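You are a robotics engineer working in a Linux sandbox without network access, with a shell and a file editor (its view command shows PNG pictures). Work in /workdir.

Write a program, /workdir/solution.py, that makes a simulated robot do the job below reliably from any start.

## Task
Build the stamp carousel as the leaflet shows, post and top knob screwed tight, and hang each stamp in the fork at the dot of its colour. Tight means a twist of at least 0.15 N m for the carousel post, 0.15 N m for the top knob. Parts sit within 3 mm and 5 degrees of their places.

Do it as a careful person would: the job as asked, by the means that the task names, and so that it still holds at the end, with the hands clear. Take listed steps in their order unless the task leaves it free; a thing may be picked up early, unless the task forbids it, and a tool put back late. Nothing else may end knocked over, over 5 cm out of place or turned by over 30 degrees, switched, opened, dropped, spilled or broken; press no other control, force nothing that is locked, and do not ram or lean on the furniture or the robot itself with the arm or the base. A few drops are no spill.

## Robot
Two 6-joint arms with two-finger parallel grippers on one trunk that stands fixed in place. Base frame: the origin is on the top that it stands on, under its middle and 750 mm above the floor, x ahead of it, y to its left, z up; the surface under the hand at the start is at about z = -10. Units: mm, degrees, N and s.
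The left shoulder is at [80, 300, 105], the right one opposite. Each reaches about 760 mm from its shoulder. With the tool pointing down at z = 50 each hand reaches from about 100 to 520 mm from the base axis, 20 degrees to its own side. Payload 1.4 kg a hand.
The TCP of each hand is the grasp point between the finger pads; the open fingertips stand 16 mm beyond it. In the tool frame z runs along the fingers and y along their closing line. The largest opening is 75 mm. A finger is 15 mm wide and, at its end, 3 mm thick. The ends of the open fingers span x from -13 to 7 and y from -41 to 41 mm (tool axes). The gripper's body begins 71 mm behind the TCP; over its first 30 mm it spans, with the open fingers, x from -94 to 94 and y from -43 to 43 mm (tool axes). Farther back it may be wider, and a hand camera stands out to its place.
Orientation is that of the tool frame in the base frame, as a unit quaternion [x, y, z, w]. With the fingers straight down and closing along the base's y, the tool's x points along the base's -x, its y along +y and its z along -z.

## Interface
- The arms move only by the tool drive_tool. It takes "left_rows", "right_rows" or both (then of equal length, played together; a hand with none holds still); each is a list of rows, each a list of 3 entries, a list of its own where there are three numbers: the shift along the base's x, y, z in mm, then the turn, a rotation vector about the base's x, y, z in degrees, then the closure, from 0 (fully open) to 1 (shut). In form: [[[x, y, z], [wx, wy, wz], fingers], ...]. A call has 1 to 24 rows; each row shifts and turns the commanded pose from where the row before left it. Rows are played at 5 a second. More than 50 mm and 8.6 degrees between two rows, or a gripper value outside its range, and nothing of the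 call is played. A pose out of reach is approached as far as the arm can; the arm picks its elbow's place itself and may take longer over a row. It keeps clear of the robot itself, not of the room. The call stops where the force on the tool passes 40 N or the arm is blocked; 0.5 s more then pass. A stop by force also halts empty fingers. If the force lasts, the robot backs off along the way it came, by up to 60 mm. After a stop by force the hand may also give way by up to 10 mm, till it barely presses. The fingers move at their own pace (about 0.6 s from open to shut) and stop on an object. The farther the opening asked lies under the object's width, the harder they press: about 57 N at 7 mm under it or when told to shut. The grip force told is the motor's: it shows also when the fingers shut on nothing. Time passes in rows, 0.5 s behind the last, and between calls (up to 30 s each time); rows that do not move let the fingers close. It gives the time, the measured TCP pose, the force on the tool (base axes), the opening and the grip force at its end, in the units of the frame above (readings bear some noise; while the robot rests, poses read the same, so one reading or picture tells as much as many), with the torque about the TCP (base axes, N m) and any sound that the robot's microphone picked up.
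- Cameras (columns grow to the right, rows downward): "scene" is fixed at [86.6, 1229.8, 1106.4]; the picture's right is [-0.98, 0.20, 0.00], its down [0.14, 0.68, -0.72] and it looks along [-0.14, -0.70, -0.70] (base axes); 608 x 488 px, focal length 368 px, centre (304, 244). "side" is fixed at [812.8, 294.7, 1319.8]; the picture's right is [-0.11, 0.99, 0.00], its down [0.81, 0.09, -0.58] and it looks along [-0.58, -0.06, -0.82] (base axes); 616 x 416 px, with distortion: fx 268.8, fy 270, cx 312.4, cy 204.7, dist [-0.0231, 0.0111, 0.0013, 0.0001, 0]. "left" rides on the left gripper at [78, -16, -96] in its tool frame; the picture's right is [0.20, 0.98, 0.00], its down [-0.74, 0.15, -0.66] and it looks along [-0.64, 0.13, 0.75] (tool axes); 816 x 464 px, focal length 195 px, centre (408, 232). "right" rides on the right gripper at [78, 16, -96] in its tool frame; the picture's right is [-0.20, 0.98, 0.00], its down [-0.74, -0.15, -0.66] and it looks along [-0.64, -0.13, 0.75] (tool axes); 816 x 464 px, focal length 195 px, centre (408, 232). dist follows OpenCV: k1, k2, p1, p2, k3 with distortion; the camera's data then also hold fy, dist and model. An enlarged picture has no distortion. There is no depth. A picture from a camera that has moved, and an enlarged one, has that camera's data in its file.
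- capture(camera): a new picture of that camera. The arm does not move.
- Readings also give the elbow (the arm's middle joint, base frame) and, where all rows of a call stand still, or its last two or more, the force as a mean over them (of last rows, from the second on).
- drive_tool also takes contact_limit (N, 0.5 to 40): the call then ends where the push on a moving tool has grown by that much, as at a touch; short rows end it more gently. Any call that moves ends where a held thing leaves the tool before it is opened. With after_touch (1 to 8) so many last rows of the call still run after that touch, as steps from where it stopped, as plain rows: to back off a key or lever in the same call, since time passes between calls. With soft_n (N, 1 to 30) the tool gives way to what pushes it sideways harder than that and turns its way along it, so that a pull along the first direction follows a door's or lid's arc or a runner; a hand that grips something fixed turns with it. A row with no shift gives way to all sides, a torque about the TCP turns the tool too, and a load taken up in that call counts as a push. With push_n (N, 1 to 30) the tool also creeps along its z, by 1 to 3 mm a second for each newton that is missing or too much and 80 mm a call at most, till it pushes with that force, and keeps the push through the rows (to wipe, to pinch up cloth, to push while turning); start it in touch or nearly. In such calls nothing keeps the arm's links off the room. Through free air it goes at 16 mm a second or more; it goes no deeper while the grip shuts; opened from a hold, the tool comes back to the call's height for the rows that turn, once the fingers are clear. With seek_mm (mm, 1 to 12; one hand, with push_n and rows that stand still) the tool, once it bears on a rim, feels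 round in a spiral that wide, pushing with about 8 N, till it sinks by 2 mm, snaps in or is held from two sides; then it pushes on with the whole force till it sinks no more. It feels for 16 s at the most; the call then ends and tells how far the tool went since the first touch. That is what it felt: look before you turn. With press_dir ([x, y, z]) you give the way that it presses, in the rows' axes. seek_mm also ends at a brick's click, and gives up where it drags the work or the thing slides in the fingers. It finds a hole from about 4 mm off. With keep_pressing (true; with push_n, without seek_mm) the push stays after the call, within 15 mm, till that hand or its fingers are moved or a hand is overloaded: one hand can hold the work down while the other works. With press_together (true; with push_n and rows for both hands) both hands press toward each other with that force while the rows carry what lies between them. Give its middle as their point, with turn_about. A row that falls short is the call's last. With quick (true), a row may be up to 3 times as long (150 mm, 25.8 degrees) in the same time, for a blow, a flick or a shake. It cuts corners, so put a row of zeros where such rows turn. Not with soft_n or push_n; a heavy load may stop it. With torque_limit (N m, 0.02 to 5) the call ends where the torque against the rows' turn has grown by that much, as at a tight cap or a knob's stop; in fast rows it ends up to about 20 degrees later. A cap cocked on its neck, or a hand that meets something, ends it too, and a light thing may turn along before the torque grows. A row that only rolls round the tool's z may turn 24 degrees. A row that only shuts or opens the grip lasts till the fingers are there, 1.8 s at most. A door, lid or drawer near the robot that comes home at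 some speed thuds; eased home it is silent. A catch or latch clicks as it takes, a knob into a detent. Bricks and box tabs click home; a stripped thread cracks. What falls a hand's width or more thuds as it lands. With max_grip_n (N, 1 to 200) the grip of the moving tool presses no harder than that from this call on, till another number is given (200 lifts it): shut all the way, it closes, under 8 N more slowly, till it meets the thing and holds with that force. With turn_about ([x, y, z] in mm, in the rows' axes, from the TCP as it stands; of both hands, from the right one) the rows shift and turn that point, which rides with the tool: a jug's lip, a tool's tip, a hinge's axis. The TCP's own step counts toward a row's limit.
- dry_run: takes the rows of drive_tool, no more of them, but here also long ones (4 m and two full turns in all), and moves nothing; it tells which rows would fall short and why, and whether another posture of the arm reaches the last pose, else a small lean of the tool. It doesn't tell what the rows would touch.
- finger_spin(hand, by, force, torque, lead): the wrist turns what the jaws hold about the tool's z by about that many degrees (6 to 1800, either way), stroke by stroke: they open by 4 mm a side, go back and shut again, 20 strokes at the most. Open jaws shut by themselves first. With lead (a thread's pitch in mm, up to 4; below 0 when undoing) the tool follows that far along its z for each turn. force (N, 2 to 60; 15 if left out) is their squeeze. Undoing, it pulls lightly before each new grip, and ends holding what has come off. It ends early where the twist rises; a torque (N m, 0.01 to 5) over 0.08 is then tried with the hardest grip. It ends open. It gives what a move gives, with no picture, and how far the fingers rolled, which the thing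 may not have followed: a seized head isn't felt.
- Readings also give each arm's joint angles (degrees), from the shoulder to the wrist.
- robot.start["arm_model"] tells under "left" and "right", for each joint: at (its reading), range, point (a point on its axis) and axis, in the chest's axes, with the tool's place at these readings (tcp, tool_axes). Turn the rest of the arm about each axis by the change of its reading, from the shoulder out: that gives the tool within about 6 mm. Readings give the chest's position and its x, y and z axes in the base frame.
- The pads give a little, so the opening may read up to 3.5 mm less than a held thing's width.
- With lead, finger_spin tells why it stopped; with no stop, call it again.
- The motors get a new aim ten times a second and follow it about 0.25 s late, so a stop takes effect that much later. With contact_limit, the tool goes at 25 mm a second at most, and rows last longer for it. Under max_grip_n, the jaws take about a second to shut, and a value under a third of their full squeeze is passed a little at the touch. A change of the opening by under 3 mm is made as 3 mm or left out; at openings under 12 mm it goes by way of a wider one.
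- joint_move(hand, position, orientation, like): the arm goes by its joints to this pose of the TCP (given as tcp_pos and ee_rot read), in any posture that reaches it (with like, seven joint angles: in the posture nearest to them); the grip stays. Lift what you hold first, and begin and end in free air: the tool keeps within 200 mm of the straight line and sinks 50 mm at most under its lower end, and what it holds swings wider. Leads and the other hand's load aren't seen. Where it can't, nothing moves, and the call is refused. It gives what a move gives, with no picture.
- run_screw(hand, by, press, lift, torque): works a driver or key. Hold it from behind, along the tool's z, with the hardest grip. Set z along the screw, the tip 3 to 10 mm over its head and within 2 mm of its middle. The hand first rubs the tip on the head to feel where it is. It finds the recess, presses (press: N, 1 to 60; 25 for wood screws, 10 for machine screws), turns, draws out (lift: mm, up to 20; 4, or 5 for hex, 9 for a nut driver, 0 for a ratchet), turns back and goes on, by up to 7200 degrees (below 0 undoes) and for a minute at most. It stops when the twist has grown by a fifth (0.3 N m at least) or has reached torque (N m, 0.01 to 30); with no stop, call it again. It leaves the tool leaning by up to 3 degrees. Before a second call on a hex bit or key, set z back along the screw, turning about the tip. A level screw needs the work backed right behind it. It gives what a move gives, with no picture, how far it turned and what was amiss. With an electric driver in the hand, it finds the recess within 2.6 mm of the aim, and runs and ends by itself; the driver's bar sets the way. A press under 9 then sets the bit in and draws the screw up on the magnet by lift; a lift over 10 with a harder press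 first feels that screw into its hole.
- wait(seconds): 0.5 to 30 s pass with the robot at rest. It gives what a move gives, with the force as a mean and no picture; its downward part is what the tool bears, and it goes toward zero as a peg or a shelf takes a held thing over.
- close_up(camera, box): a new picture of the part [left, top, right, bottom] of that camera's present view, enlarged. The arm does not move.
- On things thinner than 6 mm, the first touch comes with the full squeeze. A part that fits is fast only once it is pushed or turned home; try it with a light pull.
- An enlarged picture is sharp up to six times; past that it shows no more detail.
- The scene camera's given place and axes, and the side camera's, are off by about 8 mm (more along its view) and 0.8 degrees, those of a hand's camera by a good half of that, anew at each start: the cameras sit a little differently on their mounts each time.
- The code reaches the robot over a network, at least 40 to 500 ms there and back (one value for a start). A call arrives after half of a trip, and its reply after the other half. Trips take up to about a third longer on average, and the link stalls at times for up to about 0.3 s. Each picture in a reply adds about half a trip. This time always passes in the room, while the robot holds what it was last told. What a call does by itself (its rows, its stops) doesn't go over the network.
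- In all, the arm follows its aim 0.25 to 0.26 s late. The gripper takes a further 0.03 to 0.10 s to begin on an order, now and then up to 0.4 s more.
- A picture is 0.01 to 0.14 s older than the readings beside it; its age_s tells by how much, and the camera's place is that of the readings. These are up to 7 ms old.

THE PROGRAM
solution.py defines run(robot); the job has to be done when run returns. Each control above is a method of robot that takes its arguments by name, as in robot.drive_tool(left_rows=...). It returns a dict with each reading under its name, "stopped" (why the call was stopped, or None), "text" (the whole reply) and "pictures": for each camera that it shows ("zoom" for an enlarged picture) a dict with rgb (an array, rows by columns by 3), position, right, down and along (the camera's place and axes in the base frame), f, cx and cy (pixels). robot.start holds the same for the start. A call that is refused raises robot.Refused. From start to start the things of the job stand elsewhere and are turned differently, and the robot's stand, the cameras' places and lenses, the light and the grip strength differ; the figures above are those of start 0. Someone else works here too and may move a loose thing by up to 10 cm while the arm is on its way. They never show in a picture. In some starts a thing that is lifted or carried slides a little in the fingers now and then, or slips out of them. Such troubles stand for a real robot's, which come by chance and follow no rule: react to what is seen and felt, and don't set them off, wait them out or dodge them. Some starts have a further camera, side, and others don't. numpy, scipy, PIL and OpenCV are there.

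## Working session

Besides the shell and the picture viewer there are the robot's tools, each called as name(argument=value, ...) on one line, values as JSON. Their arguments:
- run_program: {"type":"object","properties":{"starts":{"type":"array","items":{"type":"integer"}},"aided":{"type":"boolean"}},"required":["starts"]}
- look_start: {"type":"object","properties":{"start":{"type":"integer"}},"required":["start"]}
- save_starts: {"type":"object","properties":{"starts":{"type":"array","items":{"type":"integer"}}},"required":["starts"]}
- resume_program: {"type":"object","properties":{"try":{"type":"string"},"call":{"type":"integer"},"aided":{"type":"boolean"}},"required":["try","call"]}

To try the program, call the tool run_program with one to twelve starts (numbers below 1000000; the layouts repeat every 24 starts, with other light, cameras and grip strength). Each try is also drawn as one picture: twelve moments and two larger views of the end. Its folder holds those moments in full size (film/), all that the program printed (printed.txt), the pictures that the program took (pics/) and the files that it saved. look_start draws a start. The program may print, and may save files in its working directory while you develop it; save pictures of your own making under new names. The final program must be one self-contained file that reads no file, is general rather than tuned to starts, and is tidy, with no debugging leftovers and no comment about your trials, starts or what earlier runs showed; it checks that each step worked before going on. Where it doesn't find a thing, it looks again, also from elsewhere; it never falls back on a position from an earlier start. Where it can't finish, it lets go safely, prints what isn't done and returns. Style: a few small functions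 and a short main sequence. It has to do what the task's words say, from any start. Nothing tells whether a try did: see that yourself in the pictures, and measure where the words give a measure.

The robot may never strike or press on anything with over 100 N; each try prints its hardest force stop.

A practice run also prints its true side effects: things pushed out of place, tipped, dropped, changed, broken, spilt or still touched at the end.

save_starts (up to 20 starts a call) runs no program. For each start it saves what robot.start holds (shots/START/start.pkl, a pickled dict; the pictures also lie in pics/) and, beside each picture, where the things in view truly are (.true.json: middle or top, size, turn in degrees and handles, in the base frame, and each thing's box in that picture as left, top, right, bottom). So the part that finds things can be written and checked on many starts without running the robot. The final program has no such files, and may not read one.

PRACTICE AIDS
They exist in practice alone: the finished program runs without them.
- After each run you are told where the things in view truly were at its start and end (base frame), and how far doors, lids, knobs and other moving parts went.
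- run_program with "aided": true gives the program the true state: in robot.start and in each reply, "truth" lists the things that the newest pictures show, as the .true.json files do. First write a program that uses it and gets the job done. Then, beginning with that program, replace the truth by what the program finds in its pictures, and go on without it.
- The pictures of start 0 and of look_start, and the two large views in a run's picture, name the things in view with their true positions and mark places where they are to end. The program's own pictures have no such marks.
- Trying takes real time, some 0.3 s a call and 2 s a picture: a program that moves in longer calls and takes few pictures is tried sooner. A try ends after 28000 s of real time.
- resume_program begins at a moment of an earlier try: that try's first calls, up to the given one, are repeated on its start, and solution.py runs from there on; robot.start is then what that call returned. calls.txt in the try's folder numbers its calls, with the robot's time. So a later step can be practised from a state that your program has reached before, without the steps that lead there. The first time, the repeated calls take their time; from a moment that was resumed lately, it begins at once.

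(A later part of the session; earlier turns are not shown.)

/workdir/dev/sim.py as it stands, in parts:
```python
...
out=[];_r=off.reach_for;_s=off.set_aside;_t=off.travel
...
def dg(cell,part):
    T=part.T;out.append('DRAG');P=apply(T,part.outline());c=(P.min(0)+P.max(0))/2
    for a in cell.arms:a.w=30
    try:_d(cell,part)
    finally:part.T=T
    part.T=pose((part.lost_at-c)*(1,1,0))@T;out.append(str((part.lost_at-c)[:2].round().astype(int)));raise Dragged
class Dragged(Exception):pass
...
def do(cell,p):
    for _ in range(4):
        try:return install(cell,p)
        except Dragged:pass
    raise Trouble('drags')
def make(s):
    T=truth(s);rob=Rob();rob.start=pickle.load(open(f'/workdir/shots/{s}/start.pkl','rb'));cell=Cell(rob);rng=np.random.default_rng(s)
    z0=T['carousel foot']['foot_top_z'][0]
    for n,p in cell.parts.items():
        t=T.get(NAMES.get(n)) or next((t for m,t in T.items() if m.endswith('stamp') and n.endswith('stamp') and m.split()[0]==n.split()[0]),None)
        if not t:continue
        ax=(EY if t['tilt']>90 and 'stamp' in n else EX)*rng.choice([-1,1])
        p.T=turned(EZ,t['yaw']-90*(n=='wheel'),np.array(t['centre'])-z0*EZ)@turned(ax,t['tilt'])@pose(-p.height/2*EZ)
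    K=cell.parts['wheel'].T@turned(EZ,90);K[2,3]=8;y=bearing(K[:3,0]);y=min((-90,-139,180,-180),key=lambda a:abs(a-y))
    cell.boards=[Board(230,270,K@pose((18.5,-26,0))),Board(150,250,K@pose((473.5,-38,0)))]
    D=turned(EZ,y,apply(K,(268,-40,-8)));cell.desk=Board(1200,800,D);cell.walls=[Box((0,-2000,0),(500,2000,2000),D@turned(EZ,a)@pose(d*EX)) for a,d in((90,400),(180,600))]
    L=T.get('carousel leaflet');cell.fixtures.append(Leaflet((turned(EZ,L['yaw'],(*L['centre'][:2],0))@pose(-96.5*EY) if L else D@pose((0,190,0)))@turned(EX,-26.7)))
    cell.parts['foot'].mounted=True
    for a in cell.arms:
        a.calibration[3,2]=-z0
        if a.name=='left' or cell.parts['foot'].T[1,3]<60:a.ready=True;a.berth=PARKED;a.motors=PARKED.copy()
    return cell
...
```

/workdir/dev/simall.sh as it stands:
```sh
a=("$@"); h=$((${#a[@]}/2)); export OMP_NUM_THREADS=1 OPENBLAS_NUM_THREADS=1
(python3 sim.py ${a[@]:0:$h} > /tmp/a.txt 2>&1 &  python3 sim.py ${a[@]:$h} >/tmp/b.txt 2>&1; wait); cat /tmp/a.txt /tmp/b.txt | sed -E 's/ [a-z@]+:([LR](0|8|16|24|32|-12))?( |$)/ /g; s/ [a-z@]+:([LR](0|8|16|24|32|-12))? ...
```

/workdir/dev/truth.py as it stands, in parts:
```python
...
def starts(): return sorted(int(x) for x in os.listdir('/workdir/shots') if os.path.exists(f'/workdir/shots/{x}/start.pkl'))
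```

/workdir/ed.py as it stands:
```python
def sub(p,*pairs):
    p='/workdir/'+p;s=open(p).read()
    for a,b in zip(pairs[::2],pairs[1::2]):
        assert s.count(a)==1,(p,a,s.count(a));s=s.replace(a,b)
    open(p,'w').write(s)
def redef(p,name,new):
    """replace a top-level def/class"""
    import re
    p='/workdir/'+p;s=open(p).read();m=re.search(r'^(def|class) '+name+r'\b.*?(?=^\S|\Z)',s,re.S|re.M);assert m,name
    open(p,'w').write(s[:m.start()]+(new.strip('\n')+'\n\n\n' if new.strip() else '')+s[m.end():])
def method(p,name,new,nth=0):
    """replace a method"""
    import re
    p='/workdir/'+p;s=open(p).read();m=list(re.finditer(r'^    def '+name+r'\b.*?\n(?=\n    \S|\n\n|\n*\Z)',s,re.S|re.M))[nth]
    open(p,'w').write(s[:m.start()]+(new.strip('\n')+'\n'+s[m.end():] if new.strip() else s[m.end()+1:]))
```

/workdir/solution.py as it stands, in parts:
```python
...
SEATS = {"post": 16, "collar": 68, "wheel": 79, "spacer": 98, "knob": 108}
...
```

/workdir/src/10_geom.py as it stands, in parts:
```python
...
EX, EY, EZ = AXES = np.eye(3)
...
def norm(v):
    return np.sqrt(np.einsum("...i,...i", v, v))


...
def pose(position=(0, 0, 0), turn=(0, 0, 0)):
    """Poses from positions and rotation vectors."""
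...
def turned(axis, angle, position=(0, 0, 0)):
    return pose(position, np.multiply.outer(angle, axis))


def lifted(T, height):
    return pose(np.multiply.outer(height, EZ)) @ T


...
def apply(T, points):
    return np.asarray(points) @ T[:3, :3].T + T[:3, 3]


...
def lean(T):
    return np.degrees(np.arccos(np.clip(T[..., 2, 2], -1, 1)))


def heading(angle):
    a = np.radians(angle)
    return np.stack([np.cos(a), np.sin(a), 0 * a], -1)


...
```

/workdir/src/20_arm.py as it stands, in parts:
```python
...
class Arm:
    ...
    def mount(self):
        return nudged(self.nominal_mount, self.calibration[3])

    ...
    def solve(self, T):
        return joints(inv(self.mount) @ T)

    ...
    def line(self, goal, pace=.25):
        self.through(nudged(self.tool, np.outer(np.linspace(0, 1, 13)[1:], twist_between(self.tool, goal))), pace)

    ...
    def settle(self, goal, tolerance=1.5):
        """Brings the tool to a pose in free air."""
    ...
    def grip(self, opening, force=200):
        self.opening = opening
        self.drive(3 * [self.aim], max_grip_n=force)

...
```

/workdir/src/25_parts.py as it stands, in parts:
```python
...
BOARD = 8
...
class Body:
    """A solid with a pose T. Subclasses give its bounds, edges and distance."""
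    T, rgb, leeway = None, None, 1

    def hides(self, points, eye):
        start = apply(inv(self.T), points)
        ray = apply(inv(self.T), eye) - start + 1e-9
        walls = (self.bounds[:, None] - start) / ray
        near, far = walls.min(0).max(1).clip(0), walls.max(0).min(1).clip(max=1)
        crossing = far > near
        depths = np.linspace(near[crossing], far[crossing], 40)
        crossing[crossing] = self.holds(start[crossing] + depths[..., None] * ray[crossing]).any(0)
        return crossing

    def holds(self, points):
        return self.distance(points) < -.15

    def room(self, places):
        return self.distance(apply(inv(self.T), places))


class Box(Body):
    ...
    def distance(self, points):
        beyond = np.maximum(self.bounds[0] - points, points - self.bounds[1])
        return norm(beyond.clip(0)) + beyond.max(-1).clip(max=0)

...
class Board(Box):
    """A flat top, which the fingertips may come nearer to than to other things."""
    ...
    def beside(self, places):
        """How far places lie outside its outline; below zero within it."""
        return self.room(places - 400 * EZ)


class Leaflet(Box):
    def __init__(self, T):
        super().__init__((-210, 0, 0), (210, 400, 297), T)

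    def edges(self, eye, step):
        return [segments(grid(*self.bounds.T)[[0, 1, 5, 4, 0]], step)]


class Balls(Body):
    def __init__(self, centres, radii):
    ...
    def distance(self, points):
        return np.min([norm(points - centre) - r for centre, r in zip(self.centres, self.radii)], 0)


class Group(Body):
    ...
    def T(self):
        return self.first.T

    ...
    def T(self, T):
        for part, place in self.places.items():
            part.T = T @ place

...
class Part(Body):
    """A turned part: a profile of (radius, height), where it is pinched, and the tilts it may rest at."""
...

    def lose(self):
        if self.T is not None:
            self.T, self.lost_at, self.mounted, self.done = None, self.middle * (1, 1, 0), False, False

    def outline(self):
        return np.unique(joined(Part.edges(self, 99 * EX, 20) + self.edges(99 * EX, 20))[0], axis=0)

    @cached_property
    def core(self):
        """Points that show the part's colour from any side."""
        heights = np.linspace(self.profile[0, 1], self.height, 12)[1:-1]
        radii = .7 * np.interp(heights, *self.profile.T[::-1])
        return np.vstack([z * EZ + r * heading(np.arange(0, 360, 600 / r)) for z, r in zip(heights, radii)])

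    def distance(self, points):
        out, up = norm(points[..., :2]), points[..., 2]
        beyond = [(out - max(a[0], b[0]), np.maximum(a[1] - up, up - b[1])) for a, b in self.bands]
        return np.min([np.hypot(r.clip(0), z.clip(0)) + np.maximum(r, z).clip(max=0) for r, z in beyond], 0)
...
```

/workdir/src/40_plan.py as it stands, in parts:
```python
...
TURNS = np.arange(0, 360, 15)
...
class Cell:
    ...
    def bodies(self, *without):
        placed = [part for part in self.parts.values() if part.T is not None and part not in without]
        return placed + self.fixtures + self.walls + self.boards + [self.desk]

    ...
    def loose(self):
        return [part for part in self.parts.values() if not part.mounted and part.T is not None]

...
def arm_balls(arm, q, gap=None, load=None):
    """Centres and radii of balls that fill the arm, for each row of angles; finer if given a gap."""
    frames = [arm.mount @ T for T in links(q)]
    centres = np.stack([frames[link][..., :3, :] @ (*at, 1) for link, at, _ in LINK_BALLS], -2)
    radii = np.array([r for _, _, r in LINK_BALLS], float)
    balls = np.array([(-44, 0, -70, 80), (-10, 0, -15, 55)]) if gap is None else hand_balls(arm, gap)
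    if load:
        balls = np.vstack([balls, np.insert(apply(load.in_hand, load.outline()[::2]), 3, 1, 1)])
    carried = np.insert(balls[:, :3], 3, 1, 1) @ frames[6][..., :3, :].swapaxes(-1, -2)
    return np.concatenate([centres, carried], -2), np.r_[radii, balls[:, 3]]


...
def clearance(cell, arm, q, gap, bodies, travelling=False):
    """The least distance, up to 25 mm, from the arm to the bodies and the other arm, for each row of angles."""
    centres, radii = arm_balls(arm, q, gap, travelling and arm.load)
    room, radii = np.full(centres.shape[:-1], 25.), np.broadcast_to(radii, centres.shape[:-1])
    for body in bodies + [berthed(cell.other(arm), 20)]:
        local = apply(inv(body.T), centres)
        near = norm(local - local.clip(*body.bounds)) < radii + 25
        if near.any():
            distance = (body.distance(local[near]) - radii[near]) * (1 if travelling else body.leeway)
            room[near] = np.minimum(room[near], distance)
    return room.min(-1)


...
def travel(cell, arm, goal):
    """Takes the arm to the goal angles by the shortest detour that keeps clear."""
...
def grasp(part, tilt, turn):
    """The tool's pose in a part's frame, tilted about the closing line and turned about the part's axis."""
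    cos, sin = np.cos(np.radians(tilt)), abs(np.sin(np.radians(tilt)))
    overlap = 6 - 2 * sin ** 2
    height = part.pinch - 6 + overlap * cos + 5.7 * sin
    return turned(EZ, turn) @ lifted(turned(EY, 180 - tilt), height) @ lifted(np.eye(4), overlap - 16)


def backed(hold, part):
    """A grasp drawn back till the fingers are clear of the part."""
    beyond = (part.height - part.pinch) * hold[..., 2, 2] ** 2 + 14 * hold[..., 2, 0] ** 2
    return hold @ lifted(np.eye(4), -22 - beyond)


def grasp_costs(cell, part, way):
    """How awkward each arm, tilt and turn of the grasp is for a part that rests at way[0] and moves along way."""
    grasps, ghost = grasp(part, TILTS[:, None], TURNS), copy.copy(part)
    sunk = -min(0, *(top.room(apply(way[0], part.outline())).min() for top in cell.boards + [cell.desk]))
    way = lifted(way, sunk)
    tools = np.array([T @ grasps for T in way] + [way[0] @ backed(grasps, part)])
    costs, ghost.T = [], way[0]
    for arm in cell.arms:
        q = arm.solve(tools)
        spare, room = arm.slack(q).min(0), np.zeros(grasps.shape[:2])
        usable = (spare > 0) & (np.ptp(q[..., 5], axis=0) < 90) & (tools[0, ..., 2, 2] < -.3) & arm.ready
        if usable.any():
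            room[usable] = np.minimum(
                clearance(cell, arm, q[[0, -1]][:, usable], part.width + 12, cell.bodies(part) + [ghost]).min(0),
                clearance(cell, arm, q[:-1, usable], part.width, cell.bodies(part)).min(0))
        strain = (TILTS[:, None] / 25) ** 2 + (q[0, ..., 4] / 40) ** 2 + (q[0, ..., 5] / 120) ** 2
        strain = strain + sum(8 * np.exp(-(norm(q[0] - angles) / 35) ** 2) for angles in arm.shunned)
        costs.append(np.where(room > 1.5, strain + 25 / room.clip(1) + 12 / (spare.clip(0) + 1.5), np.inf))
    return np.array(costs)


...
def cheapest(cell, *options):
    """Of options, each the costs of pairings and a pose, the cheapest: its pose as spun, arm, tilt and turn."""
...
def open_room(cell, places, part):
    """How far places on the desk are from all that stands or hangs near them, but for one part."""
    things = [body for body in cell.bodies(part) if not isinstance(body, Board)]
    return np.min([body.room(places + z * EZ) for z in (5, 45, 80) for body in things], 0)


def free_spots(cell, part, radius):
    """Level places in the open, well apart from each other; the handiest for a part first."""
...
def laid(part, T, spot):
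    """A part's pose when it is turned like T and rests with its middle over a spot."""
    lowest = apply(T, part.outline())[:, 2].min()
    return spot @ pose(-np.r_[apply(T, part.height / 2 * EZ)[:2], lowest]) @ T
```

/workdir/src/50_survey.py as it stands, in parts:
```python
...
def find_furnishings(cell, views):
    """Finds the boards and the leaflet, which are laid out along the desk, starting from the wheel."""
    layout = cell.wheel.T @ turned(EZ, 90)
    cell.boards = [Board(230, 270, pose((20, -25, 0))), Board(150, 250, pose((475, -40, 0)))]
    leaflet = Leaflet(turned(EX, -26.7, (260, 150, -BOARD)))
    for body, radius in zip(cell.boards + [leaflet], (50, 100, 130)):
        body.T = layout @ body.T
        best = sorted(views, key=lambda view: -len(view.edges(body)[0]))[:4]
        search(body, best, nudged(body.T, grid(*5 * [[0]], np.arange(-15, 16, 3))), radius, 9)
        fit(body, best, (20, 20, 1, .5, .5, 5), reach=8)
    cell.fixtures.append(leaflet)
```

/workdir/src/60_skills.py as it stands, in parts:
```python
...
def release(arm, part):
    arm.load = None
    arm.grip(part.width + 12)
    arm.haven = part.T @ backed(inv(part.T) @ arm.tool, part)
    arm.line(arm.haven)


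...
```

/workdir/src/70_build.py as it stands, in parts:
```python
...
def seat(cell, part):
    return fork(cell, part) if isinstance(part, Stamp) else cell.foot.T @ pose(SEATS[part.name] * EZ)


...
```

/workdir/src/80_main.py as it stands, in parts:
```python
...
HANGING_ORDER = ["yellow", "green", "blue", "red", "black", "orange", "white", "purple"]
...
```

```bash
cd /workdir && python3 - <<'E'
from ed import *
sub('src/25_parts.py','T, rgb, leeway = None, None, 1','T, rgb, leeway, give = None, None, 1, 0')
redef('src/25_parts.py','Leaflet','''class Leaflet(Box):
    """A card on a light stand, which a finger may brush. Its z points out of the print."""
    give = 6

    def __init__(self, T):
        super().__init__((-210, 0, -400), (210, 297, 0), T)

    edges = Board.edges
''')
sub('src/50_survey.py','leaflet = Leaflet(turned(EX, -26.7, (260, 150, -BOARD)))','leaflet = Leaflet(turned(EX, 63.3, (260, 150, -BOARD)))')
sub('dev/sim.py','turned(EX,-26.7)','turned(EX,63.3)',"ax=(EY if","if s%24==11 and n=='post':rng=np.random.default_rng(59);rng.choice([-1,1])\n        ax=(EY if")
sub('src/40_plan.py','''            distance = (body.distance(local[near]) - radii[near]) * (1 if travelling else body.leeway)
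            room[near] = np.minimum(room[near], distance)
''','''            distance = body.distance(local[near]) - radii[near]
            room[near] = np.minimum(room[near], distance if travelling else body.leeway * distance + body.give)
''','''    sunk = -min(0, *(top.room(apply(way[0], part.outline())).min() for top in cell.boards + [cell.desk]))
    way = lifted(way, sunk)
''','''    for top in cell.bodies():
        if isinstance(top, (Board, Leaflet)):
            way = pose(top.T[:3, 2] * max(0, -top.room(apply(way[0], part.outline())).min())) @ way
''')
sub('src/25_parts.py','''    def outline(self):
        return np.unique''','''    @cached_property
    def outline(self):
        return np.unique''')
E
sed -i 's/\.outline()/.outline/g' src/*.py dev/sim.py; cd dev; cat > drop.py <<'E'
"""planner-only: random drops"""
from sim import *
order=[*SEATS,*(c+' stamp' for c in HANGING_ORDER)];good=[s for s in starts() if s not in(23,26,28,76,95,119,124)]
for seed in range(int(sys.argv[1]),int(sys.argv[2])):
    rng=np.random.default_rng(seed);s=rng.choice(good);cell=make(s);i=rng.integers(13);p=cell.parts[order[i]];out.clear();t0=time.time()
    if any(x.T is None for x in cell.parts.values()):continue
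    for n in order[:i]:
        x=cell.parts[n];x.T=seat(cell,x)@turned(EZ,rng.uniform(0,360)*(n=='wheel'));x.mounted=True
    if i>2:
        for x in cell.loose():
            if x is not p and norm((x.middle-cell.foot.middle)[:2])<122:x.T=next(free_spots(cell,x,23))
    a,b=p.middle,cell.foot.middle
    for _ in range(500):
        at=(a+rng.uniform(0,1)*(b-a)+rng.normal(0,35,3))*(1,1,0);at[2]=8*(min(x.beside(at) for x in cell.boards)<0)
        rest=p.rests[rng.choice([k for k,r in enumerate(p.rests) if not 1<lean(r)<45])];T=laid(p,rest,turned(EZ,rng.uniform(0,360),at))
        if min(x.room(apply(T,p.outline)).min() for x in cell.bodies(p))>-.1 and min(abs(x.beside(at)) for x in cell.boards)>20:break
    else:continue
    p.T=T;r='ok';d=norm((at-b)[:2])
    try:do(cell,p)
    except Trouble as e:r=f'!!{e} {[x.name for x in traceback.extract_tb(e.__traceback__)][3:]}'
    print(seed,s,p.name,f'lean{lean(T):.0f} r{d:.0f}',at.round(),''.join(out),r,f'{time.time()-t0:.0f}s',flush=True)
E
bash simall.sh 11 59; export OMP_NUM_THREADS=1; (python3 drop.py 0 130 > /tmp/a.txt 2>&1 & python3 drop.py 130 260 > /tmp/b.txt 2>&1; wait); cat /tmp/a.txt /tmp/b.txt | wc -l;  cat /tmp/a.txt /tmp/b.txt | grep -E '!!|DRAG|Error' | cut -c1-230
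```

```text
11  pos:(posL-90)L-55L8 kno:L16L24 gre:(bluL8)L16 5s
59  pos:(posL-90)L-55L16 kno:L16L24 gre:(bluL8)L16 5s
203
2 77 spacer lean90 r85 [324. -34.   0.] (spaDRAG[-75   0](spaL-55)(spaL-40)R24 ok 6s
4 56 purple stamp lean88 r101 [226. 250.   0.] (purDRAG[ 0 75](purDRAG[38 65](purL70)(purL48)L16 ok 7s
6 36 green stamp lean102 r112 [288.  40.   0.] (greDRAG[ 38 -65](greL105)L62 ok 2s
9 33 white stamp lean78 r94 [339.  83.   0.] (whiDRAG[ 38 -65](whiL-25)L16 ok 6s
13 98 white stamp lean102 r92 [ 499. -126.    0.] (whiDRAG !!no grasp within reach ['hang', 'fetch', 'sa', 'set_aside', 'dg', 'drag_out', 'cheapest'] 0s
15 102 black stamp lean102 r89 [324. -86.   0.] (blaDRAG !!no grasp within reach ['hang', 'fetch', 'sa', 'set_aside', 'dg', 'drag_out', 'cheapest'] 1s
16 43 blue stamp lean88 r205 [ 250. -330.    8.] (blaR8)(bluDRAG[-38  65](bluR-90)(bluL-40)R16 ok 9s
23 2 black stamp lean97 r111 [ 346. -203.    0.] (blaDRAG[-38 -65](blaR105)(blaR55)R16 ok 5s
27 0 black stamp lean0 r95 [303. 135.   0.] (blaDRAG !!no grasp within reach ['hang', 'fetch', 'sa', 'set_aside', 'dg', 'drag_out', 'cheapest'] 1s
37 12 black stamp lean97 r101 [280.  74.   0.] (blaDRAG[-65  38](blaL-55)L8 ok 3s
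48 9 yellow stamp lean102 r93 [300. 149.   0.] (yelDRAG !!no grasp within reach ['hang', 'fetch', 'sa', 'set_aside', 'dg', 'drag_out', 'cheapest'] 1s
52 121 red stamp lean78 r84 [ 321. -216.    0.] (redDRAG !!no grasp within reach ['hang', 'fetch', 'sa', 'set_aside', 'dg', 'drag_out', 'cheapest'] 1s
55 121 orange stamp lean102 r159 [ 247. -255.    0.] (oraDRAG[ 65 -38](oraR-90)(oraR-55)R8 ok 4s
58 41 knob lean170 r357 [484. 484.   0.] (knoDRAG[-65 -38](knoDRAG[-38 -65](knoDRAG[-38  65](knoDRAG[ 38 -65] !!drags [] 4s
62 36 blue stamp lean78 r108 [275.  67.   0.] (bluDRAG[-38  65](bluL-90)L40 ok 2s
68 39 green stamp lean88 r75 [314.  75.   0.] (greDRAG !!no grasp within reach ['hang', 'fetch', 'sa', 'set_aside', 'dg', 'drag_out', 'cheapest'] 0s
69 3 blue stamp lean102 r130 [271. 116.   0.] (bluDRAG[-65  38](bluL80)(bluL-55)L16 ok 4s
78 57 yellow stamp lean88 r95 [312. 209.   0.] (yelDRAG[-38  65](yelL90)(yelL48)L16 ok 6s
83 59 knob lean170 r209 [474. 292.   8.] (knoDRAG[-75   0](knoDRAG[ 0 75](knoDRAG[  0 -75](knoDRAG[ 0 75] !!drags [] 4s
87 49 blue stamp lean97 r90 [ 312. -218.    0.] (bluDRAG !!no grasp within reach ['hang', 'fetch', 'sa', 'set_aside', 'dg', 'drag_out', 'cheapest'] 1s
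92 36 blue stamp lean88 r114 [263.  84.   0.] (bluDRAG[-38  65](bluL-40)L16 ok 2s
95 36 blue stamp lean88 r116 [261.  82.   0.] (bluDRAG[-38  65](bluL-90)(bluL-40)L8 ok 4s
99 121 green stamp lean78 r82 [ 338. -220.    0.] (greDRAG !!no grasp within reach ['hang', 'fetch', 'sa', 'set_aside', 'dg', 'drag_out', 'cheapest'] 1s
103 44 knob lean170 r269 [458. 398.   8.] (knoDRAG[-75   0](knoDRAG[-38  65](knoDRAG[-38  65](knoDRAG[ 38 -65] !!drags [] 4s
104 55 orange stamp lean102 r149 [221. 160.   0.] (oraDRAG[ 0 75](oraDRAG[38 65](oraL-70)(oraL-55)L-12 ok 4s
108 0 white stamp lean102 r120 [293. 110.   0.] (whiDRAG[ 38 -65](whiDRAG[65 37](whiDRAG[-65 -38](whiDRAG[65 37] !!drags [] 2s
109 44 blue stamp lean78 r104 [228. 106.   0.] (bluDRAG[-65  38](bluL-90)(bluL-25)L16 ok 4s
117 9 white stamp lean0 r72 [321. 165.   0.] (whiDRAG !!no grasp within reach ['hang', 'fetch', 'sa', 'set_aside', 'dg', 'drag_out', 'cheapest'] 0s
123 1 red stamp lean97 r81 [ 358. -221.    0.] (whiR8)(redDRAG !!no grasp within reach ['hang', 'fetch', 'sa', 'set_aside', 'dg', 'drag_out', 'cheapest'] 2s
125 36 white stamp lean102 r89 [357.  26.   0.] (whiDRAG[-38 -65](whiL105)L62 ok 3s
129 44 knob lean62 r89 [377. 229.   0.] (knoDRAG[ 65 -38]L55L0 ok 1s
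140 49 red stamp lean88 r114 [ 349. -253.    0.] (redDRAG !!no grasp within reach ['hang', 'fetch', 'sa', 'set_aside', 'dg', 'drag_out', 'cheapest'] 1s
141 31 black stamp lean0 r90 [305. 101.   0.] (blaDRAG[-65  38]L8 ok 1s
151 56 green stamp lean0 r85 [325. 126.   0.] (greDRAG !!no grasp within reach ['hang', 'fetch', 'sa', 'set_aside', 'dg', 'drag_out', 'cheapest'] 1s
158 33 purple stamp lean97 r97 [398.  63.   0.] (purDRAG[  0 -75](purL-90)(purL55)L16 ok 4s
163 36 orange stamp lean102 r74 [326.  55.   0.] (oraDRAG !!no grasp within reach ['hang', 'fetch', 'sa', 'set_aside', 'dg', 'drag_out', 'cheapest'] 1s
165 46 green stamp lean102 r95 [371.  70.   0.] (bluL8)(greDRAG !!no grasp within reach ['hang', 'fetch', 'sa', 'set_aside', 'dg', 'drag_out', 'cheapest'] 1s
166 101 black stamp lean102 r77 [ 392. -166.    0.] (whiR8)(blaDRAG !!no grasp within reach ['hang', 'fetch', 'sa', 'set_aside', 'dg', 'drag_out', 'cheapest'] 2s
175 59 blue stamp lean97 r85 [292.  76.   0.] (bluDRAG !!no grasp within reach ['hang', 'fetch', 'sa', 'set_aside', 'dg', 'drag_out', 'cheapest'] 1s
180 17 blue stamp lean88 r87 [266. 102.   0.] (bluDRAG[-65  38](bluDRAG[  0 -75](bluL-90)(bluL-40)L8 ok 6s
186 0 blue stamp lean97 r98 [232. 160.   0.] (bluDRAG !!no grasp within reach ['hang', 'fetch', 'sa', 'set_aside', 'dg', 'drag_out', 'cheapest'] 1s
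187 46 spacer lean90 r73 [442. 219.   0.] (spaDRAG[-38  65](spaL-90)(spaL-40)L24 ok 6s
189 31 green stamp lean78 r256 [211. -37.   8.] (greDRAG[  0 -75](greL-40)L8 ok 2s
194 102 white stamp lean88 r134 [510. -51.   0.] (whiDRAG !!no grasp within reach ['hang', 'fetch', 'sa', 'set_aside', 'dg', 'drag_out', 'cheapest'] 0s
202 14 knob lean170 r264 [477. 329.   8.] (knoDRAG[-75   0](knoDRAG[-38  65](knoDRAG[ 38 -65](knoDRAG[-38  65] !!drags [] 4s
203 24 orange stamp lean102 r100 [215. 176.   0.] (oraDRAG[ 38 -65](oraL90)(oraL80)(oraL80)(oraL80) !!no way to bring the orange stamp to its place ['hang', 'fetch'] 6s
212 0 blue stamp lean88 r108 [200. 191.   0.] (bluDRAG !!no grasp within reach ['hang', 'fetch', 'sa', 'set_aside', 'dg', 'drag_out', 'cheapest'] 1s
213 13 red stamp lean102 r106 [300. 116.   0.] (redDRAG[  0 -75](redL-90)(redL-55)L24 ok 4s
217 57 white stamp lean102 r101 [358.  65.   0.] (whiDRAG[ 38 -65](whiL-90)(whiL-55)L16 ok 3s
231 15 blue stamp lean88 r161 [200.  84.   8.] (bluDRAG[ 0 75](bluL62)L8 ok 8s
232 51 blue stamp lean97 r89 [313. 121.   0.] (bluDRAG[-65  37](bluL-90)(bluL55)L8 ok 4s
234 36 orange stamp lean88 r271 [107.  58.   8.] (oraDRAG !!no grasp within reach ['hang', 'fetch', 'sa', 'set_aside', 'dg', 'drag_out', 'cheapest'] 0s
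238 51 yellow stamp lean0 r94 [301. 154.   0.] (yelDRAG[-75   0]L-12 ok 1s
247 22 black stamp lean102 r102 [359.  70.   0.] (blaDRAG[-65  37](blaL-70)L70 ok 2s
249 55 purple stamp lean102 r98 [332.  73.   0.] (purDRAG[  0 -75](purL-90)(purL-55)L16 ok 3s
252 78 blue stamp lean0 r85 [352. -97.   0.] (bluDRAG !!no grasp within reach ['hang', 'fetch', 'sa', 'set_aside', 'dg', 'drag_out', 'cheapest'] 1s
256 36 black stamp lean97 r126 [248.  99.   0.] (blaDRAG[-38  65](blaDRAG[38 65](blaL105)(blaL55)L16 ok 4s
257 59 black stamp lean102 r115 [283.  35.   0.] (blaDRAG[-65  38](blaL-70)(blaL-55)L16 ok 4s
258 41 knob lean170 r365 [509. 480.   0.] (knoDRAG[-65 -38](knoDRAG[-65 -38](knoDRAG[-38  65](knoDRAG[ 38 -65] !!drags [] 3s
```

```bash
cd /workdir && python3 - <<'E'
from ed import *
sub('src/40_plan.py','def grasp_costs(cell, part, way):','def grasp_costs(cell, part, way, shape=None):','cell.bodies(part) + [ghost]','cell.bodies(part) + [shape or ghost]')
redef('src/60_skills.py','drag_out','''def drag_options(cell, shape, lump):
    """Short ways from the ends and the middle of a shape toward the open, with the costs of dragging it along them."""
    ground = apply(shape.T, shape.outline)[:, 2].min()
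    for start in apply(shape.T, np.outer((.2, .5, .85), shape.height * EZ)):
        for step in 25 * heading(TURNS[::2]) + EZ:
            way = pose((*start[:2], ground) + np.outer(range(4), step))
            room = open_room(cell, way[:, :3, 3], lump)
            stretch = min(abs(norm(way[-1, :3, 3] - arm.mount[:3, 3]) - 350) for arm in cell.arms if arm.ready)
            if room.min() >= min(room[0], shape.height / 2):
                yield grasp_costs(cell, lump, way, shape)[None] + stretch / 8 - min(room[-1], 90), way


def drag_out(cell, part):
    """Straddles a part that cannot be grasped as it rests, and drags it a little way by whatever hold that gives."""
    shape = copy.copy(part)
    part.lose()
    for radius in (14, 22, 31):
        lump = Part(part.name, [(radius, 0), (radius, 20)], pinch=9)
        with suppress(NoWay):
            way, arm, tilt, turn = cheapest(cell, *drag_options(cell, shape, lump))
            hold, arm.opening = grasp(lump, tilt, turn), lump.width + 12
            travel(cell, arm, arm.solve(way[0] @ backed(hold, lump)))
            arm.settle(way[0] @ hold, 2.5)
            arm.grip(0, 15)
            arm.line(way[-1] @ hold)
            lump.T, part.lost_at = way[-1], way[-1, :3, 3]
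            return release(arm, lump)
''')
sub('dev/sim.py',"""    T=part.T;out.append('DRAG');P=apply(T,part.outline);c=(P.min(0)+P.max(0))/2
""","""    T=part.T;out.append('DRAG');W=[];ch=off.cheapest
    def spy(*a):r=ch(*a);W.append(r[0]);return r
    off.cheapest=spy
""","""    finally:part.T=T
    part.T=pose((part.lost_at-c)*(1,1,0))@T;out.append(str((part.lost_at-c)[:2].round().astype(int)));raise Dragged""","""    finally:part.T=T;off.cheapest=ch
    if not W or abs(part.lost_at-W[-1][-1,:3,3]).max()>1:return
    d=W[-1][-1,:3,3]-W[-1][0,:3,3];part.T=pose(d*(1,1,0))@T;out.append(str(d[:2].round().astype(int)));raise Dragged""")
sub('dev/drop.py','for seed in range(int(sys.argv[1]),int(sys.argv[2])):','for seed in range(int(sys.argv[1]),int(sys.argv[2])) if len(sys.argv)==3 else map(int,sys.argv[1:]):')
E
cd dev; export OMP_NUM_THREADS=1; A=$(grep -E '!!' /tmp/a.txt | cut -d' ' -f1); B=$(grep -E '!!' /tmp/b.txt | cut -d' ' -f1); echo $A $B > /tmp/seeds; (python3 drop.py $A > /tmp/a2.txt 2>&1 & python3 drop.py $B > /tmp/b2.txt 2>&1; wait);  cat /tmp/a2.txt /tmp/b2.txt | sed "s/\['hang.*\]//" | cut -c1-200
```

```text
13 98 white stamp lean102 r92 [ 499. -126.    0.] (whiDRAG !!no grasp within reach  2s
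15 102 black stamp lean102 r89 [324. -86.   0.] (blaDRAG[-75   0](blaR62)L24 ok 8s
27 0 black stamp lean0 r95 [303. 135.   0.] (blaDRAG[ 65 -38]L8 ok 2s
48 9 yellow stamp lean102 r93 [300. 149.   0.] (yelDRAG[-75   0](yelL-90)(yelL-55)L16 ok 5s
52 121 red stamp lean78 r84 [ 321. -216.    0.] (redDRAG[-75   0](redR32)R8 ok 5s
58 41 knob lean170 r357 [484. 484.   0.] (knoDRAG[-65 -38](knoDRAG[-38 -65](knoDRAG[-38  65](knoDRAG[ 38 -65] !!drags [] 10s
68 39 green stamp lean88 r75 [314.  75.   0.] (greDRAG !!no grasp within reach  4s
83 59 knob lean170 r209 [474. 292.   8.] (knoDRAG[-75   0](knoDRAG[ 0 75](knoDRAG[  0 -75](knoDRAG[ 0 75] !!drags [] 11s
87 49 blue stamp lean97 r90 [ 312. -218.    0.] (bluDRAG[-75   0](bluR55)R16 ok 5s
99 121 green stamp lean78 r82 [ 338. -220.    0.] (greDRAG !!no grasp within reach  5s
103 44 knob lean170 r269 [458. 398.   8.] (knoDRAG[-75   0](knoDRAG[-38  65](knoDRAG[-38  65](knoDRAG[ 38 -65] !!drags [] 11s
108 0 white stamp lean102 r120 [293. 110.   0.] (whiDRAG[ 38 -65](whiDRAG[65 38](whiDRAG[-65 -38](whiDRAG[65 37] !!drags [] 8s
117 9 white stamp lean0 r72 [321. 165.   0.] (whiDRAG !!no grasp within reach  3s
123 1 red stamp lean97 r81 [ 358. -221.    0.] (whiR8)(redDRAG !!no grasp within reach  7s
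140 49 red stamp lean88 r114 [ 349. -253.    0.] (redDRAG[-75   0](redDRAG[-65  38](redDRAG[-38  65](redR-90)(redR-40)R16 ok 13s
151 56 green stamp lean0 r85 [325. 126.   0.] (greDRAG !!no grasp within reach  5s
163 36 orange stamp lean102 r74 [326.  55.   0.] (oraDRAG !!no grasp within reach  5s
165 46 green stamp lean102 r95 [371.  70.   0.] (bluL8)(greDRAG[ 38 -65](greDRAG[-65  37](greDRAG[ 65 -38](greDRAG[-65  37] !!drags [] 5s
166 101 black stamp lean102 r77 [ 392. -166.    0.] (whiR8)(blaDRAG !!no grasp within reach  6s
175 59 blue stamp lean97 r85 [292.  76.   0.] (bluDRAG[-65  38](bluL120)(bluL55)L8 ok 7s
186 0 blue stamp lean97 r98 [232. 160.   0.] (bluDRAG !!no grasp within reach  5s
194 102 white stamp lean88 r134 [510. -51.   0.] (whiDRAG !!no grasp within reach  3s
202 14 knob lean170 r264 [477. 329.   8.] (knoDRAG[-75   0](knoDRAG[-38  65](knoDRAG[ 38 -65](knoDRAG[-38  65] !!drags [] 12s
203 24 orange stamp lean102 r100 [215. 176.   0.] (oraDRAG[  0 -75](oraL90)(oraL80)(oraL80)(oraL80) !!no way to bring the orange stamp to its place  11s
212 0 blue stamp lean88 r108 [200. 191.   0.] (bluDRAG[  0 -75](bluL-90)(bluL-40)L16 ok 6s
234 36 orange stamp lean88 r271 [107.  58.   8.] (oraDRAG[65 38](oraL90)(oraL48)L16 ok 5s
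252 78 blue stamp lean0 r85 [352. -97.   0.] (bluDRAG !!no grasp within reach  8s
258 41 knob lean170 r365 [509. 480.   0.] (knoDRAG[-65 -38](knoDRAG[-65 -38](knoDRAG[-38  65](knoDRAG[ 38 -65] !!drags [] 10s
```

```bash
cd /workdir && ls && wc -l src/*.py dev/*.py && cat mk.sh
```

```text
__pycache__
dev
ed.py
l.sh
lay.py
lg.sh
mk.sh
mont.py
pics
plan.py
r.sh
runs
shots
solution.py
src
src_bak22
src_bak25
start0
v.sh
   125 src/10_geom.py
    56 src/15_kin.py
   158 src/20_arm.py
   205 src/25_parts.py
   194 src/30_view.py
   106 src/35_calib.py
   229 src/40_plan.py
    82 src/50_survey.py
   125 src/55_find.py
   207 src/60_skills.py
   141 src/70_build.py
   140 src/80_main.py
    50 dev/a1.py
     7 dev/a2.py
    41 dev/a3.py
    38 dev/a4.py
   111 dev/aid.py
    59 dev/aid_old.py
    16 dev/b1.py
     5 dev/b2.py
    16 dev/b3.py
    41 dev/b4.py
    28 dev/b5.py
     8 dev/b6.py
    14 dev/c1.py
     6 dev/c2.py
    10 dev/c3.py
    14 dev/c4.py
     9 dev/c5.py
    12 dev/c6.py
     9 dev/c7.py
    21 dev/c8.py
    15 dev/cr.py
    17 dev/d1.py
    10 dev/d2.py
     8 dev/dr.py
     7 dev/dr2.py
    21 dev/drop.py
    27 dev/e1.py
    22 dev/e2.py
    12 dev/e3.py
    25 dev/e4.py
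    17 dev/e5.py
    19 dev/f1.py
    36 dev/f2.py
    16 dev/f3.py
     1 dev/full.py
    22 dev/g1.py
     7 dev/g1a.py
    17 dev/g2.py
    15 dev/g3.py
    15 dev/g4.py
    20 dev/h1.py
    12 dev/h2.py
    32 dev/h3.py
    15 dev/i1.py
    19 dev/i2.py
    21 dev/i3.py
    14 dev/i4.py
    25 dev/i5.py
    13 dev/j1.py
     8 dev/j2.py
    19 dev/j3.py
    24 dev/j4.py
     6 dev/k1.py
    26 dev/k10.py
    10 dev/k11.py
    10 dev/k12.py
    25 dev/k13.py
    10 dev/k14.py
     4 dev/k2.py
    12 dev/k3.py
    12 dev/k4.py
    16 dev/k5.py
    11 dev/k6.py
    19 dev/k7.py
    28 dev/k8.py
    15 dev/k9.py
    23 dev/kin0.py
    75 dev/lib0.py
   143 dev/off.py
    39 dev/rec.py
     9 dev/show.py
    67 dev/sim.py
     4 dev/surv.py
     8 dev/tq.py
     8 dev/truth.py
    37 dev/v0.py
  3451 total
#!/bin/bash
cd /workdir; cat "$@" > solution.py; python3 -m py_compile solution.py
```

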